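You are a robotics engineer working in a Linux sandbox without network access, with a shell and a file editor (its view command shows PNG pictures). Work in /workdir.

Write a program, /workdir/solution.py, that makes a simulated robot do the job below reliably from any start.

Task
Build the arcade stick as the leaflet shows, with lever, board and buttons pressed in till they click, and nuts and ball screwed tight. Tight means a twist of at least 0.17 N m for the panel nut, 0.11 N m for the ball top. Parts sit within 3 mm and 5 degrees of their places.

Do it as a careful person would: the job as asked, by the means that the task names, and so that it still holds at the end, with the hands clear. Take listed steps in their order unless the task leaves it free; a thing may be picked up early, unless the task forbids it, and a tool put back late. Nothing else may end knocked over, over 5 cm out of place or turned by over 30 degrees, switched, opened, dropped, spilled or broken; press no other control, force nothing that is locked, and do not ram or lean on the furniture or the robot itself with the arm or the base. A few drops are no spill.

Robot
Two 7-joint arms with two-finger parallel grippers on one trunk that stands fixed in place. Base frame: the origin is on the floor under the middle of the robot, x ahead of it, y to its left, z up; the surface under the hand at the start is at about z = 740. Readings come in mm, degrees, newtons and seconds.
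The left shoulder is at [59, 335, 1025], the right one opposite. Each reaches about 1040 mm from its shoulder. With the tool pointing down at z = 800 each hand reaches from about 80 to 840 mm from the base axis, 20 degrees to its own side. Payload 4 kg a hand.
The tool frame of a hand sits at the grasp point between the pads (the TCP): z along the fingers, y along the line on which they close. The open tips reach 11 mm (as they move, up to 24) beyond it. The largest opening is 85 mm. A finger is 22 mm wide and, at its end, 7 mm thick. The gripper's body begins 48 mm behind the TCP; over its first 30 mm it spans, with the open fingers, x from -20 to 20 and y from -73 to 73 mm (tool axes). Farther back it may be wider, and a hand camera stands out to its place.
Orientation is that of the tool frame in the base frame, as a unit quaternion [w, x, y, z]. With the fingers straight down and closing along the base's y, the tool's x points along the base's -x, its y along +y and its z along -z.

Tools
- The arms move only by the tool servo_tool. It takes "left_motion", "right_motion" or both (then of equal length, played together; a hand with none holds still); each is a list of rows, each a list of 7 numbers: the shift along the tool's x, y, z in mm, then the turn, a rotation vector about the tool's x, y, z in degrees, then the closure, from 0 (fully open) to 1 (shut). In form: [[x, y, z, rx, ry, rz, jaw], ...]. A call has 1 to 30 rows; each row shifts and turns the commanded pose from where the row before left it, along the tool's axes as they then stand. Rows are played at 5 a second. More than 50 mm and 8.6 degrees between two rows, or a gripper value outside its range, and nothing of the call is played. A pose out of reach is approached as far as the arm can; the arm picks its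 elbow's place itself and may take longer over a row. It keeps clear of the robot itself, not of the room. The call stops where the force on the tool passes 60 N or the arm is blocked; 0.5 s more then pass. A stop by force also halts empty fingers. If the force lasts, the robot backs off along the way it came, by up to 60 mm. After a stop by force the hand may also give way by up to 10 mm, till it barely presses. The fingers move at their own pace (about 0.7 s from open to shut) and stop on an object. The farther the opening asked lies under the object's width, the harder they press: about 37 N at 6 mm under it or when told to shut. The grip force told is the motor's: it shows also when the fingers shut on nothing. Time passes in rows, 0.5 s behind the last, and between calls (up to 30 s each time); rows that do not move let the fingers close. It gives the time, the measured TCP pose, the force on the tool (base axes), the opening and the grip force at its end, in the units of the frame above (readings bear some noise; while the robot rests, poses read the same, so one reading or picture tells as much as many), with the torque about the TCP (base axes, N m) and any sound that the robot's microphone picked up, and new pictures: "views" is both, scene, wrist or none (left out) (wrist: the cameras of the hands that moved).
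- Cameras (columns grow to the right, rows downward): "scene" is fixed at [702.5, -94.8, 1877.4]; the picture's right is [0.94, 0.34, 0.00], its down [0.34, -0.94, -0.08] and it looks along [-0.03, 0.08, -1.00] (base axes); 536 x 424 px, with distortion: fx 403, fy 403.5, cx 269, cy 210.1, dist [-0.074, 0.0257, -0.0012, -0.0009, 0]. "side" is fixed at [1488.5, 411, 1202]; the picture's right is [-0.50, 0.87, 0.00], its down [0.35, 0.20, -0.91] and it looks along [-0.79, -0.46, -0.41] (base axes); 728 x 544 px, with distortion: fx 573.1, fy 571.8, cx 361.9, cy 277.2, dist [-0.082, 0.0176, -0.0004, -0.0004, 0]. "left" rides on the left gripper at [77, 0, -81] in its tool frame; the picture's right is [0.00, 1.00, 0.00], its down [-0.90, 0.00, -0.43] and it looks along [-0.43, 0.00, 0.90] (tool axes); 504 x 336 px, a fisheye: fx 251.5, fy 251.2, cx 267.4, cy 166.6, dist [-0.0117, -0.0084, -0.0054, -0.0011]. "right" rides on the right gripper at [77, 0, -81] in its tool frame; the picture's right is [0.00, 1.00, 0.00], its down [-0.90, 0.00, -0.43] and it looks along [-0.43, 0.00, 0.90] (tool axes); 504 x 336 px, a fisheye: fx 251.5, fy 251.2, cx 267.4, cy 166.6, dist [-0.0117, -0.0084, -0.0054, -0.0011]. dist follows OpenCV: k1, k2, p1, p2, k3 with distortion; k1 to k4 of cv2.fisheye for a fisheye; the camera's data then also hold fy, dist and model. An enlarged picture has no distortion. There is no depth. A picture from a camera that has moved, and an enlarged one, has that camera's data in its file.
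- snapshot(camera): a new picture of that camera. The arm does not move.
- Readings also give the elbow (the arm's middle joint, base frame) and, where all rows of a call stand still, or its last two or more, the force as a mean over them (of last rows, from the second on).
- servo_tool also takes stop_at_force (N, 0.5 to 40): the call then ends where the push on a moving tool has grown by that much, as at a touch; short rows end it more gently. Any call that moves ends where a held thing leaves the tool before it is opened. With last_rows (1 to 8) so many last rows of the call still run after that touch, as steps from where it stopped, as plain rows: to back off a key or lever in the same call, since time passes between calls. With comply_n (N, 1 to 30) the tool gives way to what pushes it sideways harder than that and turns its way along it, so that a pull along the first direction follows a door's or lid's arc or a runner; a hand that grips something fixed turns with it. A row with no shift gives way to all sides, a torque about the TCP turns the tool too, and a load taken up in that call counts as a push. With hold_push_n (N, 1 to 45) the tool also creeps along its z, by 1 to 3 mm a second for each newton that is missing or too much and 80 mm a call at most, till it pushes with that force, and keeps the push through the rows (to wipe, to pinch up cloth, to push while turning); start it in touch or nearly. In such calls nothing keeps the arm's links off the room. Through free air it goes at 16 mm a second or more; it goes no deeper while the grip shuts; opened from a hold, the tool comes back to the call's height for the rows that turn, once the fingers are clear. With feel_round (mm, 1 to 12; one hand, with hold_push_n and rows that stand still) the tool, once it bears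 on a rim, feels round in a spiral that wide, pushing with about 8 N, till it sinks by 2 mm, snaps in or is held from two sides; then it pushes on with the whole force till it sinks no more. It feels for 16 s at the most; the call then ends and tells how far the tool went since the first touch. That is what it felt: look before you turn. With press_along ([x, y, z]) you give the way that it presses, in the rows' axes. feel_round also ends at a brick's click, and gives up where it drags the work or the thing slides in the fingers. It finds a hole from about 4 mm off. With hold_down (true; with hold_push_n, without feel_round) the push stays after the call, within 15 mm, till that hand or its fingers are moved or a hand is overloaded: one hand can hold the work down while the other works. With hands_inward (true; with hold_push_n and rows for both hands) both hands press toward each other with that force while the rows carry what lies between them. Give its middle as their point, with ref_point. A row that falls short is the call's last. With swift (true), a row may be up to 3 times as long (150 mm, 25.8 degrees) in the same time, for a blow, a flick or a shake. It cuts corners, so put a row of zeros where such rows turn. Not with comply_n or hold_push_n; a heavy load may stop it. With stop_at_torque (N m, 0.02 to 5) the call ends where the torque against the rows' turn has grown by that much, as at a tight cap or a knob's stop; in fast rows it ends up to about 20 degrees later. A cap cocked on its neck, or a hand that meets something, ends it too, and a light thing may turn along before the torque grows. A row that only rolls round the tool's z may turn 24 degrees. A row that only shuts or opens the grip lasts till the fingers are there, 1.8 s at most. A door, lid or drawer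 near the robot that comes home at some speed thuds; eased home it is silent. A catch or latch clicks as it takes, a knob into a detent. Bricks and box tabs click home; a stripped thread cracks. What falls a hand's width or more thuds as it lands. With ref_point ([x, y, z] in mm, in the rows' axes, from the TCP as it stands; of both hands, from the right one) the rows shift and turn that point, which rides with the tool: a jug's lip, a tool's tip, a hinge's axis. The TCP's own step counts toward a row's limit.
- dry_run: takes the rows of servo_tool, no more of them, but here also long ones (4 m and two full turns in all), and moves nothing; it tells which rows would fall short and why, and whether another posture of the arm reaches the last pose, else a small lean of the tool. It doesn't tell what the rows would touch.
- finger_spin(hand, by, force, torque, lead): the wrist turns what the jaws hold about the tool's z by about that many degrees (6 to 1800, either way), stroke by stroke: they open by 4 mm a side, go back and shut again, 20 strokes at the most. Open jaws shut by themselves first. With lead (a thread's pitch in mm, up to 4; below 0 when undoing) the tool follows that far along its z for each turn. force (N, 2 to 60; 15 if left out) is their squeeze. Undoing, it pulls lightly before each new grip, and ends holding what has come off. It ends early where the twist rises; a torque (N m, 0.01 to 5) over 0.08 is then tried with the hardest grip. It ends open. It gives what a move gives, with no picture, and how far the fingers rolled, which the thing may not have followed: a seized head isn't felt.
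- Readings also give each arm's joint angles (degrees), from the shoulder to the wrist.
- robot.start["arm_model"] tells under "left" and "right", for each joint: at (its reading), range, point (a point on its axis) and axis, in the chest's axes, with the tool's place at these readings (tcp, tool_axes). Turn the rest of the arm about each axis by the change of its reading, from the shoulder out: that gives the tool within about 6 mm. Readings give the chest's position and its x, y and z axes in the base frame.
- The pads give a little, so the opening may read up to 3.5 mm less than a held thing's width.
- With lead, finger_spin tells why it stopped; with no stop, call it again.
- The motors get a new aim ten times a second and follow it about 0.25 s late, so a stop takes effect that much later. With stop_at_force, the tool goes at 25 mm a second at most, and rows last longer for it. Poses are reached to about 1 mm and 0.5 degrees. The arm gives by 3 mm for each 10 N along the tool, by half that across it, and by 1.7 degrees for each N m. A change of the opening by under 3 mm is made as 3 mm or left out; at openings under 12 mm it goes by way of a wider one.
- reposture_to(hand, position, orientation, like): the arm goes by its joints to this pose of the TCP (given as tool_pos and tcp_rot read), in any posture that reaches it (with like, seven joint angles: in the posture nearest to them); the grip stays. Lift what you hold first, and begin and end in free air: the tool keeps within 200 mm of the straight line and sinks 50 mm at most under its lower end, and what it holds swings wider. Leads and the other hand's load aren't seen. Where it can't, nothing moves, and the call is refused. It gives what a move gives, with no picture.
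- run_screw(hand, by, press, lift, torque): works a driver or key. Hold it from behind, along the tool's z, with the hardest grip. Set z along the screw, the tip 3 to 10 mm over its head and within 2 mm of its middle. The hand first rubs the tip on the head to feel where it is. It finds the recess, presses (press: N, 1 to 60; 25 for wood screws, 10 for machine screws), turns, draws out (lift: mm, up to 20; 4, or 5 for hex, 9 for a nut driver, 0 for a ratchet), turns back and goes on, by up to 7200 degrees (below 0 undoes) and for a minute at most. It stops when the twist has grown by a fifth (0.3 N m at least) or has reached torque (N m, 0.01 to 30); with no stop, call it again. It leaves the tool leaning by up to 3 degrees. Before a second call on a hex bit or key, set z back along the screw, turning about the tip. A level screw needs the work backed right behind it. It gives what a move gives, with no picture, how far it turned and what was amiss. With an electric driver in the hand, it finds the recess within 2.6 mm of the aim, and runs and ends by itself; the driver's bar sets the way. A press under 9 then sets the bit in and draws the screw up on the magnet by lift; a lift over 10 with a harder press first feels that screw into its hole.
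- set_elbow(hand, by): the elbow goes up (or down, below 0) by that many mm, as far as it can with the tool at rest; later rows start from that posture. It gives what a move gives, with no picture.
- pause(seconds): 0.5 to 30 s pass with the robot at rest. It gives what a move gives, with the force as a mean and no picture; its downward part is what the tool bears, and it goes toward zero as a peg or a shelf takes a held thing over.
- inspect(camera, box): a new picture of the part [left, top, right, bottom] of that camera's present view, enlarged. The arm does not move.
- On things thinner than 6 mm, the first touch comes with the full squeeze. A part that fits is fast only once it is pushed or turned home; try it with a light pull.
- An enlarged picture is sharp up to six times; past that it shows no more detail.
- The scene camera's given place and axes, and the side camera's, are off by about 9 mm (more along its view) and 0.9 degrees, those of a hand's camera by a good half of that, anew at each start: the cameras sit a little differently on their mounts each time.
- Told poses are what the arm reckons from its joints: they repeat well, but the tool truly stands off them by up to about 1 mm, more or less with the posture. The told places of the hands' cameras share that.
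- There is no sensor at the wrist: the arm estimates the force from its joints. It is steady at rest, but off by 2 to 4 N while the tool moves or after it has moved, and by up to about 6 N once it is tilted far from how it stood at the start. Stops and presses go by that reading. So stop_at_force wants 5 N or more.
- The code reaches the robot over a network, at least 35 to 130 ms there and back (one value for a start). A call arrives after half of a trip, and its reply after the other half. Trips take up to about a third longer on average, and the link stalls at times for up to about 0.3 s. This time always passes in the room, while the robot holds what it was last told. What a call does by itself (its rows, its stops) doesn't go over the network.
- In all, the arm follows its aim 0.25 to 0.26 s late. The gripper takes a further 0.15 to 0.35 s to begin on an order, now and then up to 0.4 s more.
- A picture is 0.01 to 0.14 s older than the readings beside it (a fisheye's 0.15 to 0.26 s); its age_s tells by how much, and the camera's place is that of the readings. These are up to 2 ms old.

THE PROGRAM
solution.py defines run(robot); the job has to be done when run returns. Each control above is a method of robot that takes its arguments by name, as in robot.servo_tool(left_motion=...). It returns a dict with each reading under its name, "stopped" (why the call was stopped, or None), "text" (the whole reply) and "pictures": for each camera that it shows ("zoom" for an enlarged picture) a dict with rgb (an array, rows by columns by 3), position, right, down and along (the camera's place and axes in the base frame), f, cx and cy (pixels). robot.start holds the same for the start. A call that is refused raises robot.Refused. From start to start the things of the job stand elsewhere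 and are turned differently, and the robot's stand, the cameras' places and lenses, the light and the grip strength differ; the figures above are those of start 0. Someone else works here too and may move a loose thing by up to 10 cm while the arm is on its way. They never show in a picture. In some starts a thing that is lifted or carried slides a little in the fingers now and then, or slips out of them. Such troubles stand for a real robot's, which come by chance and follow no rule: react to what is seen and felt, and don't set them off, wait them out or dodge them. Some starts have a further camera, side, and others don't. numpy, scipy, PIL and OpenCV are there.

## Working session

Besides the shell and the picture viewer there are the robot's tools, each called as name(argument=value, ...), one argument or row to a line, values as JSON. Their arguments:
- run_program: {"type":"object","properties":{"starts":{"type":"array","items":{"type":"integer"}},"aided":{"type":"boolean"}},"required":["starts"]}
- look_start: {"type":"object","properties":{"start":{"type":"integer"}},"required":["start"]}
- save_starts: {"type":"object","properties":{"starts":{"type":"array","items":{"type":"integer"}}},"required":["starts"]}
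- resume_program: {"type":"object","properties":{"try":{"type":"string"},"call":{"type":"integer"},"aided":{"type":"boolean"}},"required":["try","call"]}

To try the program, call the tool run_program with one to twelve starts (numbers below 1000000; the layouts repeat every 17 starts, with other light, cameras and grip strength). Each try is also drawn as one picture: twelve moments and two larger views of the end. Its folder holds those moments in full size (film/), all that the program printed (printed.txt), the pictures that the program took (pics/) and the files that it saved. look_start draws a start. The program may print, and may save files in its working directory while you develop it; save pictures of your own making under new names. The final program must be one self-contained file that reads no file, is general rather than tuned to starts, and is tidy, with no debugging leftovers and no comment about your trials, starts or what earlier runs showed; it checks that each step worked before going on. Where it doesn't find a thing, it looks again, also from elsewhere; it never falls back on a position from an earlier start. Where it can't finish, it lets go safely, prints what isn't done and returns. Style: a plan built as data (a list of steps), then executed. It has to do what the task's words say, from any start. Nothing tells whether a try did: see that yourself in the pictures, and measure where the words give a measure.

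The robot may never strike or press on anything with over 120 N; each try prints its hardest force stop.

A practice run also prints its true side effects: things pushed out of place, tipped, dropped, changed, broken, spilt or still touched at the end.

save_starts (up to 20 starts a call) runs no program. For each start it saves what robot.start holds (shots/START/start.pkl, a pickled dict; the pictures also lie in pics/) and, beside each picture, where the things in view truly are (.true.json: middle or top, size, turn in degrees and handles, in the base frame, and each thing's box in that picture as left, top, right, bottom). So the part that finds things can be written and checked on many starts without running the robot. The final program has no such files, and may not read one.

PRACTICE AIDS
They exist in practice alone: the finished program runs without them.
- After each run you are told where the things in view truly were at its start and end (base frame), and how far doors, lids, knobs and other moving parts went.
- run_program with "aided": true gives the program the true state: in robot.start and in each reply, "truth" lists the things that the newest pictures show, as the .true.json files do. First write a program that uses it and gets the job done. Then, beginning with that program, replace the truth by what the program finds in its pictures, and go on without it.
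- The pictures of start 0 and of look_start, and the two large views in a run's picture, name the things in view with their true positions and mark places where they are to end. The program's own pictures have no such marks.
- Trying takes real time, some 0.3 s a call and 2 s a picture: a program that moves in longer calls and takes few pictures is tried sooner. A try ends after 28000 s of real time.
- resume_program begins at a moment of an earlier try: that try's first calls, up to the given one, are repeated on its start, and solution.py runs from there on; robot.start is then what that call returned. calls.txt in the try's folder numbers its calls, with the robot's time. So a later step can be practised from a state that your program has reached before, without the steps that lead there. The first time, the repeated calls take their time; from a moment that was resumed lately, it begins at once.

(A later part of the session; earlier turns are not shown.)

```bash
cd /workdir && cat src/a_geom.py src/b_kin.py src/c_shot.py
```

```text
import collections
import functools
import itertools
import math
import re

import cv2
import numpy as np
from scipy.optimize import least_squares
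from scipy.spatial.transform import Rotation

# ---------------------------------------------------------------- geometry

X, Y, Z = np.eye(3)


def unit(v):
    v = np.asarray(v, float)
    return v / (np.sqrt((v * v).sum(-1, keepdims=True)) + 1e-12)


def wrap(deg, period=360.0):
    return (deg + period / 2) % period - period / 2


def heading(deg):
    return np.array([math.cos(math.radians(deg)), math.sin(math.radians(deg)), 0.0])


def bearing(v):
    return math.degrees(math.atan2(v[1], v[0]))


def rot(vec_deg):
    return cv2.Rodrigues(np.radians(np.asarray(vec_deg, float)))[0]


def rotvec(R):
    return np.degrees(Rotation.from_matrix(R[:3, :3]).as_rotvec())


def frame(R=np.eye(3), p=(0, 0, 0)):
    T = np.eye(4)
    T[:3, :3], T[:3, 3] = R, p
    return T


def flat(x, y, z, yaw):
    return frame(rot(Z * yaw), (x, y, z))


def inverse(T):
    return frame(T[:3, :3].T, -T[:3, :3].T @ T[:3, 3])


def apply(T, P):
    return np.asarray(P, float) @ T[:3, :3].T + T[:3, 3]


def shifted(T, d):
    return frame(T[:3, :3], T[:3, 3] + d)


def backed(T, mm):
    return shifted(T, -mm * T[:3, 2])


def turned(T, vec_deg, pivot):
    R = rot(vec_deg)
    return frame(R @ T[:3, :3], pivot + R @ (T[:3, 3] - pivot))


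def tool_pose(p, yaw, lean=0.0):
    """Fingers down with the camera towards yaw; lean swings the fingers towards the camera's side."""
    x = heading(yaw)
    return frame(np.column_stack([x, np.cross(-Z, x), -Z]) @ rot(Y * lean), p)


def between(A, B, s):
    R = A[:3, :3] @ rot(s * rotvec(A[:3, :3].T @ B[:3, :3]))
    return frame(R, A[:3, 3] + s * (B[:3, 3] - A[:3, 3]))


def gap(A, B):
    return np.linalg.norm(A[:3, 3] - B[:3, 3]), np.linalg.norm(rotvec(A[:3, :3].T @ B[:3, :3]))


def glide(A, B, steps, laps=0):
    """Poses from A to B: a straight line, the shortest swing of the fingers, and a roll with extra laps."""
    axis = np.cross(A[:3, 2], B[:3, 2])
    swing = unit(axis) * math.degrees(math.atan2(np.linalg.norm(axis), A[:3, 2] @ B[:3, 2]))
    roll = rotvec((rot(swing) @ A[:3, :3]).T @ B[:3, :3])[2] + 360 * laps
    return [frame(rot(swing * s) @ A[:3, :3] @ rot(Z * roll * s), A[:3, 3] + s * (B[:3, 3] - A[:3, 3]))
            for s in np.arange(1, steps + 1) / steps]


# ---------------------------------------------------------------- arm kinematics

WRIST = 309.5
SWIVELS = (0, -25, 25, -55, 55, -90, 90)


class Kinematics:
    """One arm as a chain of axes, from the model that the robot tells at the start."""

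    def __init__(self, model, chest):
        self.zero = np.array(model["at"], float)
        self.low, self.high = np.array(model["range"], float).T
        self.points = apply(chest, model["point"])
        self.axes = unit(model["axis"]) @ chest[:3, :3].T
        u, _, vt = np.linalg.svd(np.array(model["tool_axes"], float).T)
        self.home = chest @ frame(u @ vt, model["tcp"])
        self.cross = np.array([np.cross(np.eye(3), a) for a in self.axes])
        self.square = self.cross @ self.cross
        self.shoulder = self.points[1]
        self.senses = np.sign(self.chain(np.zeros(7))[2][0, :, 2])
        self.roll_sense = np.sign(self.axes[6] @ self.home[:3, 2])

    def chain(self, Q):
        """Tool poses, joint points and joint axes for a batch of postures."""
        a = np.radians(np.atleast_2d(Q) - self.zero)[..., None, None]
        steps = np.eye(3) + np.sin(a) * self.cross + (1 - np.cos(a)) * self.square
        n = len(a)
        R, p = np.tile(np.eye(3), (n, 1, 1)), np.zeros((n, 3))
        points, axes = np.empty((n, 7, 3)), np.empty((n, 7, 3))
        for j in range(7):
            points[:, j], axes[:, j] = R @ self.points[j] + p, R @ self.axes[j]
            R = R @ steps[:, j]
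            p = points[:, j] - R @ self.points[j]
        T = np.tile(np.eye(4), (n, 1, 1))
        T[:, :3, :3], T[:, :3, 3] = R @ self.home[:3, :3], R @ self.home[:3, 3] + p
        return T, points, axes

    def solve(self, goals, seeds, rounds=25):
        """Damped least squares from each seed; gives the postures and which of them reach their goal."""
        Q = np.array(np.atleast_2d(seeds), float)
        goals = np.broadcast_to(goals, (len(Q), 4, 4))
        miss = np.full(len(Q), np.inf)
        for _ in range(rounds):
            live = np.flatnonzero(miss > 0.2)
            if not len(live):
                break
            T, points, axes = self.chain(Q[live])
            turn = Rotation.from_matrix(goals[live, :3, :3] @ T[:, :3, :3].transpose(0, 2, 1)).as_rotvec()
            error = np.hstack([goals[live, :3, 3] - T[:, :3, 3], 250 * turn])
            miss[live] = np.linalg.norm(error, axis=1)
            J = np.concatenate([np.cross(axes, T[:, None, :3, 3] - points), 250 * axes], 2)
            damping = (20 + 8 * miss[live])[:, None, None] * np.eye(6)
            step = np.degrees(J @ np.linalg.solve(J.transpose(0, 2, 1) @ J + damping, error[..., None]))[..., 0]
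            Q[live] += step / np.maximum(1, np.abs(step).max(1, keepdims=True) / 25)
            Q[live, 3] = np.maximum(Q[live, 3], 3)
        return Q, miss < 1.0

    def slack(self, Q):
        """Degrees left to the nearest joint limit."""
        return np.minimum(Q - self.low, self.high - Q).min(-1)

    def span(self, goals):
        """Distance from the shoulder to the wrist."""
        return np.linalg.norm(goals[..., :3, 3] - WRIST * goals[..., :3, 2] - self.shoulder, axis=-1)

    def postures(self, goals):
        """For each goal, postures with the elbow swung to several sides: (goal's index, posture) arrays."""
        index = np.repeat(np.arange(len(goals)), len(SWIVELS))
        goals = goals[index]
        Q = np.tile([0.0, 50, 0, 70, 0, 60, 0], (len(index), 1))
        Q[:, 2] = np.resize(SWIVELS, len(Q))
        Q[:, 4] = -0.7 * Q[:, 2]
        have = self.chain(Q)[1][:, 5] - self.shoulder
        want = goals[:, :3, 3] - WRIST * goals[:, :3, 2] - self.shoulder
        Q[:, 0] = self.senses[0] * np.degrees(np.arctan2(want[:, 1], want[:, 0]) - np.arctan2(have[:, 1], have[:, 0]))
        rest = self.chain(Q)[0][:, :3, :3].transpose(0, 2, 1) @ goals[:, :3, :3]
        Q[:, 6] = self.senses[6] * np.degrees(np.arctan2(rest[:, 1, 0] - rest[:, 0, 1], rest[:, 0, 0] + rest[:, 1, 1]))
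        Q, reached = self.solve(goals, Q, 35)
        Q = wrap(Q)
        keep = reached & (self.slack(Q) > 6) & (Q[:, 1] > -25)
        return index[keep], Q[keep]


# ---------------------------------------------------------------- pictures

# Brightness and two colour differences; these weigh more, so that shadows count for less than things.
TONES = np.array([[12, 12, 12], [60, -60, 0], [30, 30, -60]], np.float32)


class Shot:
    """A picture with its lens and the camera's pose in the base frame."""

    def __init__(self, picture, fix=np.eye(4)):
        self.rgb = np.asarray(picture["rgb"], np.float32)
        u, _, vt = np.linalg.svd(np.column_stack([picture["right"], picture["down"], picture["along"]]))
        self.told = frame(u @ vt, picture["position"])
        self.pose = self.told @ fix
        self.f = np.array([picture["f"], picture.get("fy", picture["f"])], float)
        self.centre = np.array([picture["cx"], picture["cy"]], float)
        self.dist = picture.get("dist")
        self.fisheye = picture.get("model") == "fisheye"
        self.size = np.array(self.rgb.shape[1::-1])
        self.hidden = np.zeros(self.rgb.shape[:2], np.uint8)
        self.smooth = cv2.GaussianBlur(self.rgb, (0, 0), 0.7)
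        self.tone = cv2.transform(np.log(self.smooth + 30), TONES)
        self.fields, self.blockers = {}, []

    @property
    def eye(self):
        return self.pose[:3, 3]

    def bend(self, xy):
        if self.dist is None:
            return xy
        k, r2 = self.dist, (xy * xy).sum(-1, keepdims=True) + 1e-12
        if self.fisheye:
            t = np.arctan(np.sqrt(r2))
            s = np.minimum(t * t, 1.4)
            return xy * t * (1 + s * (k[0] + s * (k[1] + s * (k[2] + s * k[3])))) / np.sqrt(r2)
        r2 = np.minimum(r2, 1.5)
        p = np.array([k[3], k[2]])
        return xy * (1 + r2 * (k[0] + r2 * (k[1] + r2 * k[4])) + 2 * (xy @ p)[..., None]) + r2 * p

    def project(self, P):
        d = (np.asarray(P, float) - self.eye) @ self.pose[:3, :3]
        return self.bend(d[..., :2] / np.maximum(d[..., 2:], 1e-3)) * self.f + self.centre

    def rays(self, uv):
        seen = (np.asarray(uv, float) - self.centre) / self.f
        xy = seen + 1e-9
        for _ in range(40 if self.dist is not None else 0):
            xy = xy + seen - self.bend(xy)
        return unit(np.concatenate([xy, np.ones_like(xy[..., :1])], -1) @ self.pose[:3, :3].T)

    def on_plane(self, uv, z):
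        d = self.rays(uv)
        return self.eye + d * (z - self.eye[2]) / d[..., 2:]

    def shows(self, uv, margin=2):
        inside = ((uv >= margin) & (uv < self.size - 1 - margin)).all(-1)
        at = np.clip(uv, 0, self.size - 1).astype(int)
        return inside & (self.hidden[at[..., 1], at[..., 0]] == 0)

    def colours(self, uv, image=None):
        image = self.rgb if image is None else image
        grid = np.asarray(uv, np.float32)
        grid = grid if grid.ndim == 3 else grid.reshape(-1, 1, 2)
        out = cv2.remap(image, grid, None, cv2.INTER_LINEAR, borderMode=cv2.BORDER_REPLICATE)
        return out.reshape(np.shape(uv)[:-1] + image.shape[2:])

    def hide(self, mask):
        self.hidden = self.hidden | mask
        for key, field in self.fields.items():
            if key != "tints":
                field[1:-1, 1:-1][mask > 0] = 0

    def scale(self, P):
        """Pixels per millimetre at P."""
        across = unit(np.cross(P - self.eye, self.pose[:3, 1]))
        return float(np.linalg.norm(self.project(P + across) - self.project(P)))


def reduced(picture, k):
    """An enlarged picture, scaled down by k."""
    rgb = cv2.resize(np.asarray(picture["rgb"]), None, fx=k, fy=k, interpolation=cv2.INTER_AREA)
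    return dict(picture, rgb=rgb, f=k * picture["f"], fy=k * picture.get("fy", picture["f"]),
                cx=k * (picture["cx"] + 0.5) - 0.5, cy=k * (picture["cy"] + 0.5) - 0.5)


def top_view(whole, tiles, low, high, plane):
    """A picture and its enlarged tiles, redrawn as seen straight down with 1 mm a pixel on the plane."""
    eye = whole.eye
    xs, ys = np.meshgrid(np.arange(low[0], high[0]), np.arange(high[1], low[1], -1))
    P = np.dstack([xs, ys, np.full(xs.shape, plane)]).astype(np.float32)
    uv = whole.project(P)
    rgb, seen = whole.colours(uv), whole.shows(uv)
    plain = rgb.copy()
    for tile in tiles:
        uv = tile.project(P)
        inside = tile.shows(uv, 4) & seen
        if inside.sum() > 500:
            sharp = tile.colours(uv)[inside]
            rgb[inside] = sharp * np.median((plain[inside][::7] + 1) / (sharp[::7] + 1), axis=0)
    view = Shot({"rgb": rgb, "position": eye, "right": X, "down": -Y, "along": -Z, "f": eye[2] - plane,
                 "cx": eye[0] - low[0], "cy": high[1] - eye[1]})
    view.hidden = (~seen).astype(np.uint8)
    return view


def ramp(value, off, on):
    return np.clip((value - off) / (on - off), 0, 1)


def tints(shot):
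    """Per pixel, how much it looks like each of the kit's colours, as against the table round it."""
    if "tints" not in shot.fields:
        image = np.clip(shot.smooth, 1, 255)
        hue, sat, value = cv2.split(cv2.cvtColor(image / 255, cv2.COLOR_RGB2HSV))
        woody = (shot.hidden == 0) & (sat > 0.3) & (value > 0.15) & (hue > 14) & (hue < 40)
        wood = np.median(hue[woody]) if woody.sum() > 500 else 28.0
        small = cv2.resize(image, None, fx=0.125, fy=0.125, interpolation=cv2.INTER_AREA).astype(np.uint8)
        ground = cv2.resize(cv2.medianBlur(small, 15), tuple(shot.size.tolist())) + 1.0
        hue = wrap(hue - wood)
        out = {"red": ramp(hue, -10, -15) * ramp(hue, -65, -50) * ramp(sat, 0.25, 0.4),
               "yellow": ramp(hue, 7, 12) * ramp(hue, 45, 35) * ramp(sat, 0.15, 0.3),
               "green": ramp(np.abs(hue - 100), 60, 45) * ramp(sat, 0.12, 0.25),
               "blue": ramp(np.abs(wrap(hue + 170)), 40, 25) * ramp(sat, 0.12, 0.25)}
        out = {name: tint * ramp(value, 0.05, 0.1) for name, tint in out.items()}
        neutral = np.maximum(ramp(sat, 0.42, 0.28), ramp(value, 0.16, 0.1))
        out["white"] = ramp(image[..., 2] / ground[..., 2], 1.08, 1.25) * neutral
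        out["black"] = ramp(image[..., 0] / ground[..., 0], 0.85, 0.7) * neutral
        out["brass"] = np.maximum(out["yellow"], out["white"])
        out["grey"] = neutral
        shot.fields["tints"] = {name: (tint * (shot.hidden == 0)).astype(np.float32) for name, tint in out.items()}
    return shot.fields["tints"]
```

```bash
cd /workdir && cat src/d_solid.py src/e_parts.py
```

```text
# ---------------------------------------------------------------- shapes and how they are matched to pictures

class Solid:
    """Upright cylinders (x, y, r, z0, z1), boxes (low, high), a sphere, and rings and patches drawn on them."""

    def __init__(self, cylinders=(), boxes=(), sphere=None, rings=(), patches=()):
        self.cylinders = np.array(cylinders, float).reshape(-1, 5)
        self.boxes = np.array(boxes, float).reshape(-1, 2, 3)
        self.sphere, self.rings, self.patches = sphere, list(rings), list(patches)
        self.cloud = self.lines(4.0)[0] if sphere is None else sphere * unit(
            np.array([[math.cos(2.4 * i), math.sin(2.4 * i), math.tan(math.asin(i / 100 - 0.995))] for i in range(200)]))
        self.middle = (self.cloud.min(0) + self.cloud.max(0)) / 2
        self.radius = np.linalg.norm(self.cloud - self.middle, axis=1).max()

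    @staticmethod
    def ring(centre, r, step, u=X, v=Y):
        a = np.linspace(0, 2 * np.pi, max(12, int(2 * np.pi * r / step)), endpoint=False)[:, None]
        return centre + r * (np.cos(a) * u + np.sin(a) * v), np.cos(a) * v - np.sin(a) * u

    @staticmethod
    def segment(a, b, step):
        n = max(2, int(np.linalg.norm(b - a) / step))
        return a + (b - a) * (np.arange(n)[:, None] + 0.5) / n, np.tile(unit(b - a), (n, 1))

    def trace(self, rings, boxes, step):
        out = [(np.zeros((0, 3)), np.zeros((0, 3)))] + [self.ring((x, y, z), r, step) for x, y, r, z in rings]
        for box in np.array(boxes, float):
            for axis in np.flatnonzero(box[1] - box[0] > 0):
                starts = {(box[i, 0], box[j, 1], box[k, 2]) for i, j, k in np.ndindex(2, 2, 2) if (i, j, k)[axis] == 0}
                out += [self.segment(np.array(a), a + np.eye(3)[axis] * (box[1] - box[0]), step) for a in sorted(starts)]
        return tuple(map(np.vstack, zip(*out)))

    @functools.cache
    def lines(self, step):
        """Points and directions along the edges of its cylinders and boxes."""
        return self.trace([(x, y, r, z) for x, y, r, *ends in self.cylinders for z in ends], self.boxes, step)

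    @functools.cache
    def drawn(self, step):
        return self.trace(self.rings, self.patches, step)

    def distance(self, P):
        """How far each point is from the solid; below 0 inside."""
        out = np.linalg.norm(P, axis=1) - self.sphere if self.sphere else np.full(len(P), np.inf)
        excess = [np.maximum(low - P, P - high) for low, high in self.boxes]
        excess += [np.c_[np.hypot(P[:, 0] - x, P[:, 1] - y) - r, np.maximum(z0 - P[:, 2], P[:, 2] - z1)]
                   for x, y, r, z0, z1 in self.cylinders]
        for e in excess:
            out = np.minimum(out, np.linalg.norm(np.maximum(e, 0), axis=1) + np.minimum(e.max(1), 0))
        return out

    def hides(self, P, eye, grow=-0.12):
        """Whether the solid lies between the eye and each point."""
        d = eye - P + 1e-7
        blocked = np.zeros(len(P), bool)
        for low, high in self.boxes:
            a, b = (low - grow - P) / d, (high + grow - P) / d
            blocked |= np.maximum(np.minimum(a, b).max(1), 0) < np.minimum(np.maximum(a, b).min(1), 1)
        for x, y, r, z0, z1 in self.cylinders:
            q, dd = P[:, :2] - (x, y), (d[:, :2] ** 2).sum(1)
            mid = -(q * d[:, :2]).sum(1) / dd
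            half = np.sqrt(np.maximum(mid ** 2 - ((q * q).sum(1) - (r + grow) ** 2) / dd, 0))
            a, b = (z0 - grow - P[:, 2]) / d[:, 2], (z1 + grow - P[:, 2]) / d[:, 2]
            blocked |= np.maximum(np.maximum(mid - half, np.minimum(a, b)), 0) < np.minimum(mid + half, np.maximum(a, b))
        if self.sphere:
            along = np.clip(-(P * d).sum(1) / (d * d).sum(1), 0, 1)[:, None]
            blocked |= np.linalg.norm(P + along * d, axis=1) < self.sphere + grow
        return blocked

    def edges(self, eye, step):
        """The edges seen from the eye, in the solid's own frame: points, directions, and weights that favour its rim."""
        out = [self.drawn(step), self.lines(step)]
        for x, y, r, z0, z1 in self.cylinders:
            to_eye = eye - (x, y, eye[2])
            far = np.linalg.norm(to_eye)
            if far > 1.2 * r and z1 - z0 > 2.5:
                for sign in (1, -1):
                    foot = r * heading(bearing(to_eye) + sign * math.degrees(math.acos(r / far))) + (x, y, 0)
                    out.append(self.segment(foot + z0 * Z, foot + z1 * Z, step))
        if self.sphere:
            k, u = self.sphere / np.linalg.norm(eye), unit(np.cross(eye, (0.3, 0.9, 0.01)))
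            out.append(self.ring(eye * k * k, self.sphere * math.sqrt(1 - k * k), step, u, np.cross(unit(eye), u)))
        P, D = map(np.vstack, zip(*out))
        seen = ~self.hides(P, eye)
        P, D, drawn = P[seen], D[seen], (np.arange(len(P)) < len(self.drawn(step)[0]))[seen]
        side, behind = 0.5 * unit(np.cross(D, eye - P)), P + 2 * self.radius * unit(P - eye)
        inner = self.hides(np.vstack([behind + side, behind - side]), eye).reshape(2, -1).all(0)
        return P, D, np.where(inner & ~drawn, 0.3, 1.0)


def merged(parts):
    """One solid of several, each with a pose that is square to the axes."""
    cylinders, boxes, rings, patches = [], [], [], []
    for solid, T in parts:
        cylinders += [(*apply(T, (x, y, 0))[:2], r, *(np.array(ends) + T[2, 3])) for x, y, r, *ends in solid.cylinders]
        rings += [(*apply(T, (x, y, 0))[:2], r, z + T[2, 3]) for x, y, r, z in solid.rings]
        cylinders += [(*T[:2, 3], solid.sphere, T[2, 3] - solid.sphere, T[2, 3] + solid.sphere)] if solid.sphere else []
        boxes += [np.sort(apply(T, corners), 0).round(3) for corners in solid.boxes]
        patches += [np.sort(apply(T, corners), 0).round(3) for corners in solid.patches]
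    return Solid(cylinders, boxes, None, rings, patches)


def outline(shot, solid, T, step=None):
    """Where a solid's visible edges fall in a picture: points in space, pixels, normals and weights."""
    if step is None:
        step = max(3.0 / shot.scale(apply(T, solid.middle)), solid.radius / 100)
        step = 2.0 ** round(math.log2(step))
    P, D, weight = solid.edges(apply(inverse(T), shot.eye), step)
    P, D = apply(T, P), D @ T[:3, :3].T
    uv = shot.project(P)
    along = shot.project(P + 0.2 * D) - uv
    size = np.linalg.norm(along, axis=1)
    keep = size > 0.25 * (np.percentile(size, 80) if len(size) else 0)
    for blocker, place in shot.blockers:
        back = inverse(place)
        keep &= ~blocker.hides(apply(back, P), apply(back, shot.eye), 0.8)
    return P[keep], uv[keep], unit(along[keep])[:, ::-1] * (1, -1), weight[keep]


def silhouette(shot, solid, T, grow=0.0):
    mask = np.zeros(shot.hidden.shape, np.uint8)
    hull = cv2.convexHull(np.clip(shot.project(apply(T, solid.cloud)), -3000, 3000).round().astype(np.int32))
    cv2.fillConvexPoly(mask, hull, 1)
    width = int(round(2 * abs(grow) * shot.scale(apply(T, solid.middle))))
    if width:
        cv2.polylines(mask, [hull], True, int(grow > 0), min(width, 200))
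    return mask


def doubled(normal):
    return np.c_[normal[:, 0] ** 2 - normal[:, 1] ** 2, 2 * normal[:, 0] * normal[:, 1]]


def edge_field(shot, blur):
    """Per pixel, with a blank border: how clearly an edge runs there, as a vector at twice its normal's angle."""
    if blur not in shot.fields:
        image = cv2.GaussianBlur(shot.tone, (0, 0), math.sqrt(blur ** 2 - 0.5))
        gx, gy = (cv2.Sobel(image, cv2.CV_32F, *k, scale=0.125) for k in ((1, 0), (0, 1)))
        xx, yy, xy = (cv2.transform(a * b, np.ones((1, 3))) for a, b in ((gx, gx), (gy, gy), (gx, gy)))
        field = np.dstack([xx - yy, 2 * xy]) * ((shot.hidden == 0) / (xx + yy + np.float32(1.2 / blur ** 1.4)))[..., None]
        shot.fields[blur] = np.pad(field, ((1, 1), (1, 1), (0, 0)))
    return shot.fields[blur]


def search(shot, solid, poses, reach, slide=(X, Y)):
    """Tries each pose slid by up to reach mm; gives (score, pose) pairs, the best first."""
    found = []
    for T in poses:
        middle = apply(T, solid.middle)
        _, uv, normal, weight = outline(shot, solid, T)
        span = int(reach * shot.scale(middle)) + 1
        keep = np.flatnonzero(((uv > -span) & (uv < shot.size + span)).all(1))
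        if len(keep) < 8:
            continue
        keep = keep[np.linspace(0, len(keep) - 1, min(len(keep), 200)).astype(int)]
        uv, wanted = uv[keep], doubled(normal[keep]) * weight[keep, None] / weight[keep].sum()
        soft = 1.0 if span < 16 else 2.0 if span < 40 else 4.0
        stride = max(int(soft), span // 80)
        offsets = np.arange(-(span // stride), span // stride + 1) * stride
        field = edge_field(shot, soft)
        cols = np.clip(uv[:, :1].round().astype(int) + offsets, -1, shot.size[0]) + 1
        rows = np.clip(uv[:, 1:].round().astype(int) + offsets, -1, shot.size[1]) + 1
        patch = field.reshape(-1, 2).take(rows[:, :, None] * field.shape[1] + cols[:, None, :], axis=0)
        score = (patch.reshape(len(uv), -1, 2) @ np.float32(wanted)[..., None]).sum(0).reshape(len(offsets), -1)
        score[np.hypot(offsets[:, None], offsets) > span] = -1
        i, j = np.unravel_index(score.argmax(), score.shape)
        ray = shot.rays(shot.project(middle) + (offsets[j], offsets[i]))
        up = np.cross(*slide)
        found.append((float(score[i, j]), shifted(T, shot.eye + ray * ((middle - shot.eye) @ up) / (ray @ up) - middle)))
    return sorted(found, key=lambda pair: -pair[0])


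def agreement(shot, solid, T):
    """How well the picture's edges run along the solid's visible outline: 0 by chance, 1 at best."""
    _, uv, normal, weight = outline(shot, solid, T)
    shown = shot.shows(uv)
    if shown.sum() < np.clip(0.25 * len(uv), 10, 80):
        return 0.0
    field = shot.colours(uv[shown] + 1, edge_field(shot, 1.0))
    return float(np.average((field * doubled(normal[shown])).sum(1), weights=weight[shown]))


def edge_offsets(shot, uv, normal, span):
    """For each outline point, the distance along its normal to the nearest clear edge, and its strength."""
    s = np.arange(-span - 1.5, span + 1.6, 0.5)
    across = normal[:, None, ::-1] * (1, -1)
    line = uv[:, None] + s[:, None] * normal[:, None]
    profile = sum(shot.colours(line + k * across, shot.tone) for k in (-1.2, 0, 1.2)) / 3
    slope = np.linalg.norm(profile[:, 2:] - profile[:, :-2], axis=2)
    before, here, after, s = slope[:, :-2], slope[:, 1:-1], slope[:, 2:], s[2:-2]
    merit = np.where((here >= before) & (here > after), here / (here + 3) * np.exp(-0.5 * (s / span) ** 2), 0)
    rows, k = np.arange(len(uv)), merit.argmax(1)
    a, b, c = before[rows, k], here[rows, k], after[rows, k]
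    offset = s[k] + 0.25 * (a - c) / np.minimum(a - 2 * b + c, -1e-6)
    usable = (merit[rows, k] > 0) & shot.shows(line[:, 0]) & shot.shows(line[:, -1])
    return np.where(usable, offset, 0), usable * b * b / (b * b + 2.0)


def refine(shots, solid, T, freedom, axes=np.eye(3), pivot=None, spans=(4, 3, 2, 2, 1.5)):
    """Fits a pose to the edges in the pictures.

    freedom: how far it may plausibly shift (mm) and turn (degrees) along the given axes.
    """
    start, centre = T, apply(T, solid.middle) if pivot is None else pivot
    freedom, total = np.asarray(freedom, float), np.zeros(6)

    def moved(p):
        return shifted(turned(start, axes @ p[3:], centre), axes @ p[:3])

    for span in spans:
        rows, offsets, weights = [], [], []
        for shot in shots:
            P, uv, normal, _ = outline(shot, solid, T)
            if not len(P):
                continue
            offset, weight = edge_offsets(shot, uv, normal, span)
            shifts = [axes[:, k] for k in range(3)] + [np.radians(np.cross(axes[:, k], P - centre)) for k in range(3)]
            rows.append(np.column_stack([((shot.project(P + 0.1 * d) - uv) * normal).sum(1) * 10 for d in shifts]))
            offsets.append(offset)
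            weights.append(weight)
        if not rows:
            return T
        J, offset, weight = np.vstack(rows) * freedom, np.concatenate(offsets), np.concatenate(weights)
        step, prior = np.zeros(6), total / np.maximum(freedom, 1e-9)
        for width in span * np.array([0.8, 0.5, 0.35, 0.3, 0.3]):
            w = weight / (1 + ((offset - J @ step) / width) ** 2) ** 2
            step = np.linalg.solve(J.T @ (w[:, None] * J) + 3 * np.eye(6), J.T @ (w * offset) - 3 * prior)
        total = total + step * freedom
        T = moved(total)
    return T


# ---------------------------------------------------------------- the kit, in mm; origins lie under the middle

TABLE = 740.0
FLOOR, RIM, DECK = 8.0, 50.0, 54.0
LEVER_AT, BOARD_AT = (-82, -24), (-70, 42)
STUDS = [(-115, 58), (115, 58)]
BUTTON_HOLES = {"red": [(-20, -57), (-20, -17)], "yellow": [(19, -44), (19, -4)],
                "green": [(58, -44), (58, -4)], "blue": [(97, -51), (97, -11)]}
BIG_HOLES = [hole for column in BUTTON_HOLES.values() for hole in column]
SMALL_HOLES = [(19, 56), (58, 56)]
EASEL_LEAN = 29.7


class Grip(collections.namedtuple("Grip", "point closing width bite play", defaults=[14.0])):
    """The fingers close along closing (None: any way across the thing's axis), their tips bite past the point."""

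    @property
    def opening(self):
        return self.width + self.play


class Kind:
    """A kind of thing.

    rests: how it can lie, as its frame over a point of the table. period: the turn after which it is the same.
    grips: the first one is for fitting it. pinches: rough grips, only for setting it elsewhere.
    """

    def __init__(self, solid, grips=(), pinches=(), period=0, lying=None, inverted=None, height=0.0, usual="upright"):
        self.solid, self.grips, self.pinches, self.period, self.usual = solid, list(grips), list(pinches), period, usual
        self.rests = {"upright": frame(p=Z * height)}
        for name, tilt in (("lying", lying), ("inverted", inverted)):
            if tilt:
                R = rot(Y * tilt)
                low = (solid.cloud @ R.T)[:, 2].min()
                self.rests[name] = frame(R, -(R @ solid.middle) * (1, 1, 0) - low * Z)


def box(x, y, z0, z1, at=(0, 0)):
    return (at[0] - x, at[1] - y, z0), (at[0] + x, at[1] + y, z1)


def slants(point, u, v, bite):
    """Grips at a slant on the rectangle that u and v span round the point."""
    ways = [math.cos(a) * unit(u) + math.sin(a) * unit(v) for a in np.radians(range(15, 180, 15))]
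    return [Grip(point, way, abs(way @ u) + abs(way @ v), bite) for way in ways]


def button(r, flange, plunger, usual):
    solid = Solid([(0, 0, r, 2.7, 27), (0, 0, flange, 27, 29.7), (0, 0, plunger, 30.7, 34), (0, 0, r - 2, 0, 2.6)])
    return Kind(solid, [Grip((0, 0, 28.3), None, 2 * flange, 5)], slants((0, 0, 17), 2 * flange * Y, 33 * Z, 8), lying=85, inverted=180, usual=usual)


BRACKETS = [box(*size, 15, 15, np.add(LEVER_AT, np.multiply(at, (i, j))))
            for i in (-1, 1) for j in (-1, 1) for size, at in (((6, 1.5), (20, 27.9)), ((1.5, 6), (27.9, 20)))]
CASE = Kind(Solid(
    [(x, y, r, FLOOR, top) for x, y in STUDS for r, top in ((6, RIM), (3, 66))]
    + [(BOARD_AT[0] + x, BOARD_AT[1], r, FLOOR, top) for x in (-24, 24) for r, top in ((5, 13.5), (2, 19))],
    [box(130, 1.5, 0, RIM, (0, y)) for y in (-83.5, 83.5)] + [box(1.5, 85, 0, RIM, (x, 0)) for x in (-128.5, 128.5)]
    + [box(130, 85, 0, FLOOR)], patches=BRACKETS + [box(126.3, 81.6, FLOOR, FLOOR)]), period=360)
CASE_MARKS = Solid(CASE.solid.cylinders, patches=BRACKETS)
PANEL = Kind(Solid(
    boxes=[box(130, 85, 0, 4)],
    rings=[(x, y, r, 4) for holes, r in ((BIG_HOLES, 15), (SMALL_HOLES, 12), ([LEVER_AT], 8), (STUDS, 3.3))
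           for x, y in holes]),
    [Grip((*np.mean(pair, 0), 4), Y, 10, 10, 21) for pair in BUTTON_HOLES.values()], period=360, height=12.0)
LEVER = Kind(
    Solid([(0, 0, 10, 32.5, 35), (0, 0, 3.9, 35, 79.5), (0, 0, 3, 79.5, 88)], [box(26, 26, 0, 30), box(26, 26, 30, 32.5)],
          patches=[box(13.2, 0, 8.7, 22.5, (0, s)) for s in (-26, 26)] + [box(0, 13.2, 8.7, 22.5, (s, 0)) for s in (-26, 26)]),
    [Grip((0, 0, 29), Y, 52, 6.5), Grip((0, 0, 18), Y, 52, 8)],
    slants((-4, 0, 16), 52 * Y, 32.5 * Z, 9) + [Grip((-17, 0, 16), Z, 32.5, 3), Grip((0, 0, 52), Y, 7.8, 7)],
    period=90, lying=90, usual="lying")
BOARD = Kind(
    Solid(boxes=[box(30, 17, 0, 1.6)] + [box(17, 4.5, 1.6, 13, (0, y)) for y in (-12.5, 12.5)],
          rings=[(x, 0, 2.4, 1.6) for x in (-24, 24)], patches=[box(5, 5, 3, 3)]),
    [Grip((0, 0, 8), Y, 34, 4.5)], slants((0, 0, 8), 34 * Y, 34 * X, 4.5), period=180)
BUTTON, SMALL = button(14.85, 17, 12.7, "upright"), button(11.85, 14, 9.7, "lying")
NUT = Kind(Solid([(0, 0, 12.8, 0, 10)], rings=[(0, 0, 3.3, 10)]), [Grip((0, 0, 6), None, 25.6, 2.5)])
SLEEVE = Kind(Solid([(0, 0, 7, 0, 40.6)], rings=[(0, 0, 4.3, 40.6)]), [Grip((0, 0, 28), None, 14, 5)], lying=90)
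COVER = Kind(Solid([(0, 0, 19, 0, 1.6), (0, 0, 9.6, 1.6, 11.4)], rings=[(0, 0, 7.2, 11.4)]), [Grip((0, 0, 7), None, 19.2, 3.5)])
BALL = Kind(Solid(sphere=17.5), [Grip((0, 0, 0), None, 35, 8)], height=17.3)
LEAFLET = Kind(Solid(boxes=[((-210, -3, 0), (210, 0, 305))]), period=360)
LEAFLET.rests["upright"] = frame(rot(X * EASEL_LEAN), Z)
EASEL_FOOT = Solid(boxes=[((-210, -180, 0), (210, -10, 12)), ((-180, -165, 0), (180, -95, 160))])


class Thing:
    def __init__(self, name, kind, colour=None, pose=None):
        self.name, self.kind, self.colour, self.pose = name, kind, colour, pose
        self.solid, self.fitted, self.visited = kind.solid, False, []

    @property
    def middle(self):
        return apply(self.pose, self.kind.solid.middle)

    @property
    def rest(self):
        up = self.pose[2, 2]
        return "upright" if up > 0.7 else "inverted" if up < -0.7 else "lying"

    def bodies(self, pose=None):
        """The solids that it stands in the way with."""
        pose = self.pose if pose is None else pose
        foot = [(EASEL_FOOT, pose @ inverse(LEAFLET.rests["upright"]))] if self.kind is LEAFLET else []
        return [(self.solid, pose)] + foot


def kit():
    things = [Thing("leaflet", LEAFLET, "grey"), Thing("case", CASE, "grey"), Thing("lever", LEVER, "white"),
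              Thing("board", BOARD, "green"), Thing("panel", PANEL, "grey"), Thing("sleeve", SLEEVE, "red"),
              Thing("dust cover", COVER, "black"), Thing("ball", BALL, "red")]
    for _ in range(2):
        things += [Thing("nut", NUT, "brass"), Thing("small button", SMALL, "white")]
        things += [Thing(colour + " button", BUTTON, colour) for colour in BUTTON_HOLES]
    return things


def clearance(bodies, centres, radii):
    """For each row of spheres, the least room between them and the bodies, counted up to 40 mm."""
    P, r = centres.reshape(-1, 3), np.broadcast_to(radii, centres.shape[:-1]).ravel()
    room = np.full(len(P), 40.0)
    for solid, T in bodies:
        corners = apply(T, solid.cloud)
        low, high = corners.min(0) - 40, corners.max(0) + 40
        near = np.flatnonzero(P[:, 2] - r < high[2])
        for axis in (0, 1):
            near = near[(P[near, axis] + r[near] > low[axis]) & (P[near, axis] - r[near] < high[axis])]
        if len(near):
            room[near] = np.minimum(room[near], solid.distance(apply(inverse(T), P[near])) - r[near])
    return room.reshape(centres.shape[:-1]).min(-1)
```

```bash
cd /workdir && cat src/f_hand.py src/g_sight.py
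```

```text
# ---------------------------------------------------------------- the hands

SPAN = (262.0, 726.0)
STAND = 125.0
PUSH = 53.0


class Trouble(Exception):
    """A step didn't go as it should."""


def tip(opening):
    """How far the fingertips reach beyond the TCP."""
    return math.sqrt(57 ** 2 - (opening / 2 - 5.5) ** 2) - 32.8


def hand_spheres(opening):
    """The gripper and its camera as spheres (x, y, z, r) in the tool frame."""
    h, t = opening / 2, tip(opening)
    half = [(x, h + 1, t - 1, 1) for x in (-10, 10)] + [(x, h + 6, t - 1, 1) for x in (-10, 10)]
    half += [(x, h + 3.5, t - z, 3.5) for x in (-7.5, 0, 7.5) for z in (3.5, 11, 19, 27, 34)]
    half += [(x, h + 9, t - z, 4) for x in (-4, 4) for z in (10, 19, 28)]
    half += [(x, h + y, t - 48, 11) for x in (-7, 7) for y in (7, 17)]
    half += [(x, 44 + opening / 5.3, -70, 13) for x in (-6, 6)]
    half += [(0, 22, -68, 20), (-41, 10, -84, 16), (52, 25, -131, 23)]
    rest = [(0, 0, -68, 20), (80, 0, -87, 25), (50, 0, -100, 22), (0, 0, -100, 41), (0, 0, -130, 43)]
    rest += [(0, 0, z, 48) for z in (-165, -205, -245, -280)]
    return np.array(half + [(x, -y, z, r) for x, y, z, r in half] + rest, float)


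def gripper(opening):
    """What the fingers hide from the hand's camera."""
    h, t = opening / 2, tip(opening)
    side = [((-11, h, t - 38), (11, h + 7.5, t)), ((-8, h, t - 38), (8, h + 13, t - 8)), ((-19.5, h - 2, t - 62), (19.5, h + 30, t - 38))]
    other = [((a[0], -b[1], a[2]), (b[0], -a[1], b[2])) for a, b in side]
    return Solid(boxes=side + other + [((-20, -60, -100), (20, 60, -48))])


def placed(poses, spheres):
    return np.einsum("...ij,nj->...ni", poses[..., :3, :3], spheres[:, :3]) + poses[..., None, :3, 3]


class Way:
    """Tool poses that follow each other, the first in free air; note says what they are for."""

    def __init__(self, poses, cost=0.0, note=None, hand=None, posture=None):
        self.poses, self.cost, self.note, self.hand, self.posture = poses, cost, note, hand, posture


class Hand:
    def __init__(self, robot, name, readings):
        self.robot, self.name, self.readings = robot, name, readings
        chest = frame(np.array(readings["chest axes"], float).T, readings["chest position"])
        self.arm = Kinematics(readings["arm_model"][name], chest)
        self.opening = min(85.0, self.width)
        self.load = self.hold = self.grip = None
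        self.lens = readings["pictures"][name]
        self.mount = inverse(self.pose) @ Shot(self.lens).told
        self.fix = np.eye(4)
        self.aim, self.parked, self.sounds = self.pose, False, []

    # readings

    def read(self, key):
        return self.readings[f"{self.name}_{key}"]

    @property
    def pose(self):
        w, x, y, z = self.read("tcp_rot")
        return frame(Rotation.from_quat([x, y, z, w]).as_matrix(), self.read("tool_pos"))

    @property
    def joints(self):
        return np.array(self.read("joint angles"), float)

    @property
    def force(self):
        return np.array(self.read("ft_force"), float)

    @property
    def width(self):
        return float(self.read("width"))

    @property
    def clicked(self):
        """Whether the last catch that was heard went home and not loose."""
        return re.findall("snap|click|pop", " ".join(self.sounds))[-1:] in (["snap"], ["click"])

    # what it can do

    def spheres(self):
        """The hand's spheres with points all over its load."""
        own = hand_spheres(min(85.0, self.width))
        if self.load is None:
            return own
        cloud = self.load.solid.cloud
        axes = [np.linspace(a, b, 2 + int((b - a) / 25)) for a, b in zip(cloud.min(0), cloud.max(0))]
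        points = np.vstack([cloud[::1 + len(cloud) // 50], list(itertools.product(*axes))])
        points = points[self.load.solid.distance(points) < 1]
        return np.vstack([own, np.c_[apply(self.hold, points), np.zeros(len(points))]])

    def arm_room(self, points, bodies):
        s = np.linspace(0.1, 1, 10)[:, None]
        links = np.concatenate([points[:, None, a] + s * (points[:, None, b] - points[:, None, a]) for a, b in ((1, 3), (3, 5))], 1)
        radii = np.r_[[54] * 9, 64, [50] * 9, 58]
        return np.minimum(clearance(bodies, links, radii), (links[..., 2] - radii).min(1) - TABLE)

    def feasible(self, ways, bodies, opening, roll=0):
        """Yields the ways that the arm can follow clear of the bodies, about the cheapest first."""
        ways = [w for w in ways if all(SPAN[0] < s < SPAN[1] for s in self.arm.span(np.array(w.poses)))]
        if not ways:
            return
        spheres, goals = hand_spheres(opening), np.array([w.poses for w in ways])
        spheres = np.vstack([spheres @ flat(0, 0, 0, a) for a in np.linspace(-roll, roll, 1 + 2 * math.ceil(roll / 30))])
        centres, radii = placed(goals, spheres), spheres[:, 3]
        free = ((centres[..., 2] - radii).min((1, 2)) > TABLE + 0.5) & ((centres[..., 0] - radii).min((1, 2)) > STAND)
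        room = np.full(len(ways), -1.0)
        room[free] = clearance(bodies, centres[free], radii).min(1)
        stretch = np.maximum(self.arm.span(goals).max(1) - 670, 0)
        cost = np.array([w.cost for w in ways]) + 12 / (1 + np.maximum(room, 0)) + stretch / 20
        order = [i for i in np.argsort(cost, kind="stable") if room[i] > 0]
        for first in range(0, len(order), 16):
            batch = np.array(order[first:first + 16])
            index, Q = self.arm.postures(goals[batch, -1])
            index, extra = batch[index], np.zeros(len(Q))
            for k in reversed(range(goals.shape[1])):
                if not len(Q):
                    break
                Q, good = self.arm.solve(goals[index, k], Q)
                points, slack = self.arm.chain(Q)[1], self.arm.slack(Q)
                room = self.arm_room(points, bodies)
                extra = np.maximum(extra, 20 / (3 + np.maximum(room, 0)) + 20 / np.maximum(slack, 1))
                good &= (room > 0) & (slack > 5) & (np.abs(Q[:, 6]) < max(45, 170 - roll))
                index, Q, extra = index[good], Q[good], extra[good]
            total = cost[index] + extra + np.abs(Q[:, 2]) / 60 + np.abs(Q - self.joints).max(1) / 90
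            ranked = np.argsort(total)
            for i in ranked[np.sort(np.unique(index[ranked], return_index=True)[1])]:
                yield Way(ways[index[i]].poses, total[i], ways[index[i]].note, self, Q[i])

    def route(self, goal, bodies):
        """Postures that lead to the goal clear of the bodies, lifting the arm at the shoulder where it must."""
        spheres = self.spheres()

        def room(Q):
            T, points, _ = self.arm.chain(Q)
            centres, radii = placed(T, spheres), spheres[:, 3]
            return np.min([clearance(bodies, centres, radii), (centres[..., 2] - radii).min(1) - TABLE,
                           self.arm_room(points, bodies) + 10], 0)

        def leg(a, b):
            return room(np.linspace(a, b, 2 + int(np.abs(b - a).max() / 2.5)))

        need = min(15.0, room([self.joints, goal]).min() - 1.5)
        lifts = (0, 5, 10, 18, 30, 45, 60)
        for up, down in sorted(((a, b) for a in lifts for b in lifts), key=lambda pair: sum(pair) + 4 * np.count_nonzero(pair)):
            stops = [self.joints, self.joints - up * np.eye(7)[1], goal - down * np.eye(7)[1], goal]
            if all(leg(stops[i], stops[i + 1]).min() >= need for i in (1, 0, 2)):
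                return stops
        raise Trouble(f"the {self.name} arm finds no free way")

    # moving

    def call(self, control, **arguments):
        reply = getattr(self.robot, control)(**arguments)
        self.readings.update({key: value for key, value in reply.items() if key != "pictures"})
        self.sounds += [reply["heard"]] if reply.get("heard") else []
        if self.load and self.width < 2.5:
            thing, self.load, self.aim = self.load, None, self.pose
            thing.pose = None
            raise Trouble(f"the {thing.name} is not between the fingers")
        return reply

    def travel(self, posture, pose, bodies):
        """Goes by the joints to a posture, whose tool pose is given."""
        stops, self.parked = self.route(posture, bodies), False
        vias = []
        for a, b in zip(stops, stops[1:]):
            pieces = math.ceil(np.abs(b - a)[:6].max() / 55)
            vias += [a + (b - a) * (i + 1) / pieces for i in range(pieces)]
        vias = vias[:-1] + [posture]
        for q in vias:
            T = pose if q is posture else self.arm.chain(q)[0][0]
            x, y, z, w = Rotation.from_matrix(T[:3, :3]).as_quat().tolist()
            reply = self.call("reposture_to", hand=self.name, position=T[:3, 3].tolist(), orientation=[w, x, y, z],
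                              like=q.tolist())
            self.aim = self.pose if reply["stopped"] else T
            if reply["stopped"]:
                raise Trouble(f"the {self.name} arm stopped on its way: {reply['stopped']}")

    def play(self, poses, still=0, **options):
        """Goes through the poses, a row each, and stays for some rows more."""
        jaw = 1 - self.opening / 85
        steps = [inverse(a) @ b for a, b in zip([self.aim] + poses, poses)]
        rows = [[*S[:3, 3].tolist(), *rotvec(S).tolist(), jaw] for S in steps] + [[0.0] * 6 + [jaw]] * still
        for first in range(0, len(rows), 30):
            reply = self.call("servo_tool", **{self.name + "_motion": rows[first:first + 30]}, **options)
            if reply["stopped"]:
                break
        self.aim = self.pose if reply["stopped"] or "hold_push_n" in options else ([self.aim] + poses)[-1]
        return reply

    def move(self, goal, pace=20.0, still=0, **options):
        """A straight move of pace mm a row."""
        shift, turn = gap(self.aim, goal)
        return self.play(glide(self.aim, goal, max(1, math.ceil(max(shift, 3.5 * turn) / pace))), still, **options)

    def press(self, top):
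        """Comes down on something that the fingers touch at this pose, and pushes ever harder till it clicks.

        The arm gives sideways under load; the aim is corrected for that, so that the push stays straight.
        """
        self.move(shifted(top, Z * 8), 10, 2)
        rest = self.force
        self.move(shifted(top, -Z * 2), 3, 1, stop_at_force=7)
        trace("touch", self.pose[:3, 3] - top[:3, 3])
        for _ in range(14):
            felt, drift = self.force - rest, (self.pose - top)[:3, 3]
            if self.clicked or felt[2] > PUSH - 2:
                break
            aside = np.clip(0.25 * felt - 0.5 * drift, -3, 3) * (1, 1, 0)
            self.move(shifted(self.aim, aside - Z * np.clip(0.3 * (PUSH - felt[2]), 1.5, 5)), 2.5, 3)
            trace("pressed", self.force - rest, (self.pose - top)[:3, 3], self.sounds)
        self.move(shifted(top, Z * 8), 5)

    def roll(self, by, bodies):
        """Turns the last joint alone."""
        self.travel(self.joints + by * np.eye(7)[6], self.aim @ flat(0, 0, 0, by * self.arm.roll_sense), bodies)

    def open_to(self, opening):
        self.opening = float(np.clip(opening, 0, 85))
        return self.play([], 1)

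    def release(self, opening):
        """Leaves the load where it is."""
        self.load.pose, self.load = self.pose @ self.hold, None
        self.open_to(opening)

    def look(self, P=None, half=60.0):
        """A picture from the hand's camera: the whole view, or what lies within half mm of P, enlarged."""
        self.play([], 1)
        if P is None:
            shot = Shot(self.call("snapshot", camera=self.name)["pictures"][self.name], self.fix)
        else:
            whole = Shot(self.lens)
            whole.pose = self.pose @ self.mount @ self.fix
            r = np.clip(half * whole.scale(P), 30, whole.size.min() / 2 - 1)
            uv = np.clip(whole.project(P), r, whole.size - r - 1)
            picture = self.call("inspect", camera=self.name, box=np.r_[uv - r, uv + r].round().astype(int).tolist())
            shot = Shot(picture["pictures"]["zoom"], self.fix)
            shot = Shot(reduced(picture["pictures"]["zoom"], min(1.0, 3.0 / shot.scale(P))), self.fix)
        shot.blockers = [(gripper(self.width), self.pose)] + (self.load.bodies(self.pose @ self.hold) if self.load else [])
        return shot


# ---------------------------------------------------------------- finding things

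SURE, CLEAR = 0.24, 0.4
CAP = np.array([0.0, 0.0, 27.0])


def colour_share(shot, thing, T):
    """How much of its silhouette has the thing's colour, and how little of what is just round it."""
    solid, tint = thing.kind.solid, tints(shot)[thing.colour]
    hull = cv2.convexHull(shot.project(apply(T, solid.cloud)).astype(np.float32))[:, 0]
    middle = shot.project(apply(T, solid.middle))
    inside = (middle + (hull - middle) * np.array([0.35, 0.55, 0.7, 0.85])[:, None, None]).reshape(-1, 2)
    around = hull + unit(hull - middle) * 5 * shot.scale(apply(T, solid.middle))
    share = min(1.0, shot.colours(inside, tint).mean() / (0.5 if thing.kind in (BUTTON, BALL, SMALL, NUT) else 0.25))
    return float(share * (1 - shot.colours(around, tint).mean() * (thing.colour in BUTTON_HOLES)))


def resting(kind, rest, spot, step=None):
    """The poses of a kind that rests so with its middle over a spot."""
    period = 360 if rest == "lying" else kind.period
    step = step or np.clip(600 / kind.solid.radius, 6, 20)
    lie = kind.rests[rest]
    lie = shifted(lie, -apply(lie, kind.solid.middle) * (1, 1, 0))
    return [flat(*spot, yaw) @ lie for yaw in np.linspace(0, period, max(1, math.ceil(period / step)), endpoint=False)]


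def fit_resting(shot, solid, poses, reach, turns=True, tries=3):
    """The best of the poses, slid and turned on the surface that they rest on: (agreement, pose)."""
    best = 0.0, poses[0]
    for _, T in search(shot, solid, poses, reach)[:tries]:
        step = min(4.0, 200 / solid.radius)
        for near in (15.0, 4.0) if reach > 30 else (4.0,):
            options = [turned(T, Z * step * k, apply(T, solid.middle)) for k in (range(-2, 3) if turns else [0])]
            T = (search(shot, solid, options, near) or [(0, T)])[0][1]
        T = refine([shot], solid, T, [4, 4, 0, 0, 0, 4 * turns])
        best = max(best, (agreement(shot, solid, T), T), key=lambda pair: pair[0])
    return best


def case_facing(shot, T):
    """The case's outline is the same after half a turn; its studs, pegs and brackets are not."""
    options = [T, T @ flat(0, 0, 0, 180)]
    return max(options, key=lambda T: sum(score for score, _ in search(shot, CASE_MARKS, [T], 4)))


def round_spots(view, inner, outer, count):
    """Pixels of a top view that edges run round at about these radii."""
    dx, dy = np.meshgrid(*[np.arange(-outer, outer + 1.0)] * 2)
    r2 = np.maximum(dx * dx + dy * dy, 1)
    ring = (r2 >= inner ** 2) * (r2 <= outer ** 2) / r2 ** 1.5
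    field = edge_field(view, 1.0)[1:-1, 1:-1]
    heat = sum(cv2.filter2D(field[..., k], -1, np.float32(ring * lobes), borderType=cv2.BORDER_CONSTANT)
               for k, lobes in enumerate((dx * dx - dy * dy, 2 * dx * dy)))
    heat = cv2.GaussianBlur(heat, (0, 0), 2.0) * (view.hidden == 0)
    spots = []
    while len(spots) < count:
        v, u = np.unravel_index(heat.argmax(), heat.shape)
        spots.append(np.array([u, v], float))
        cv2.circle(heat, (int(u), int(v)), outer + 4, -1, -1)
    return spots


def sightings(view, thing, spots, floor):
    """How well the thing fits at each of the spots that have its colour: (score, pose) pairs."""
    kind, out = thing.kind, []
    patch = np.dstack(np.meshgrid(*[np.linspace(-0.5, 0.5, 9) * kind.solid.radius] * 2))
    for uv in spots:
        if view.colours(uv + patch, tints(view)[thing.colour]).mean() > (0.03 if kind is SLEEVE else 0.15):
            for rest, lie in kind.rests.items():
                height = apply(lie, kind.solid.middle)[2]
                poses = resting(kind, rest, view.on_plane(uv, floor + height) - height * Z)
                score, T = fit_resting(view, kind.solid, poses, 0.65 * kind.solid.radius, len(poses) > 1)
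                out.append((score * colour_share(view, thing, T) * (1 if rest == kind.usual else 0.8), T))
    return out


def large_sighting(view, thing):
    kind = thing.kind
    if kind is LEAFLET:
        poses = [flat(x, y, TABLE, yaw) @ kind.rests["upright"]
                 for x in range(450, 900, 100) for y in range(-400, 100, 100) for yaw in range(-28, 22, 7)]
        poses = [T for _, T in search(view, kind.solid, poses, 70)[:20]]
        return fit_resting(view, kind.solid, poses, 39)
    if thing.solid is not kind.solid:
        poses = [turned(thing.pose, Z * a, thing.middle) for a in range(-40, 41, 4)]
        return fit_resting(view, thing.solid, [T for _, T in search(view, thing.solid, poses, 150)[:5]], 39)
    poses = [T for _, T in search(view, kind.solid, resting(kind, "upright", (750, 50, TABLE)), 480)[:10]]
    score, T = fit_resting(view, kind.solid, poses, 39)
    return score, case_facing(view, T) if kind is CASE else T


def identify(view, things, floor=TABLE):
    """Gives each thing the best place in a top view that no other has a better claim to: {thing: pose}."""
    found = {}

    def claim(thing, score, T):
        if score > SURE and thing not in found and view.shows(view.project(apply(T, thing.kind.solid.middle))):
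            found[thing] = T
            view.hide(silhouette(view, thing.solid, T, 3.0))

    for thing in [t for kind in (LEAFLET, PANEL, CASE) for t in things if t.kind is kind]:
        claim(thing, *large_sighting(view, thing))
    for kinds, inner, outer, count in (((LEVER, BOARD), 14, 32, 30), ((BUTTON, BALL, SMALL, NUT, COVER, SLEEVE), 5, 19, 34)):
        group, seen = [t for t in things if t.kind in kinds], {}
        spots = round_spots(view, inner, outer, count) if group else []
        for thing in group:
            if thing.name not in seen:
                seen[thing.name] = sightings(view, thing, spots, floor)
        for score, T, thing in sorted(((*pair, t) for t in group for pair in seen[t.name]), key=lambda c: -c[0]):
            claim(thing, score, T)
    return found


def adjust_camera(observations, marks, looseness, spread):
    """Finds how a camera sits off its told pose, from (shot, mark's index, pixel) observations of level marks.

    looseness: by how many mm the marks may be off; spread: the same for the camera, in mm and degrees.
    Gives the camera's correction, the marks, and by how much each observation misses.
    """
    def model(x):
        return frame(rot(x[3:6] * spread[3:]), x[:3] * spread[:3]), marks + looseness * x[6:].reshape(-1, 2) @ [X, Y]

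    def misses(x):
        fix, P = model(x)
        for shot, _, _ in observations:
            shot.pose = shot.told @ fix
        return np.array([(shot.project(P[i]) - uv) / (0.6 if shot.fisheye else 0.35) for shot, i, uv in observations])

    x, weights = np.zeros(6 + 2 * len(marks)), np.ones((len(observations), 1))
    for width in (12, 6, 3, 2, 2):
        x = least_squares(lambda x: np.r_[x, (misses(x) * weights).ravel()], x, max_nfev=4).x
        miss = np.linalg.norm(misses(x), axis=1)
        weights = 1 / np.sqrt(1 + (miss[:, None] / width) ** 2)
    return *model(x), miss


def mark_sightings(shots, marks, places, reach):
    """Where the pictures show the caps of standing buttons that are expected at these places."""
    out = []
    for shot in shots:
        for i, (thing, P) in enumerate(zip(marks, places)):
            ray = unit(P - shot.eye)
            if shot.shows(shot.project(P), 20) and min(-ray[2], ray @ shot.pose[:3, 2]) > 0.7:
                _, T = fit_resting(shot, BUTTON.solid, [frame(p=P - CAP)], reach, False)
                T = refine([shot], BUTTON.solid, T, [4, 4, 4, 0, 0, 0])
                if agreement(shot, BUTTON.solid, T) * colour_share(shot, thing, T) > 0.4:
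                    out.append((shot, i, shot.project(apply(T, CAP))))
    return out
```

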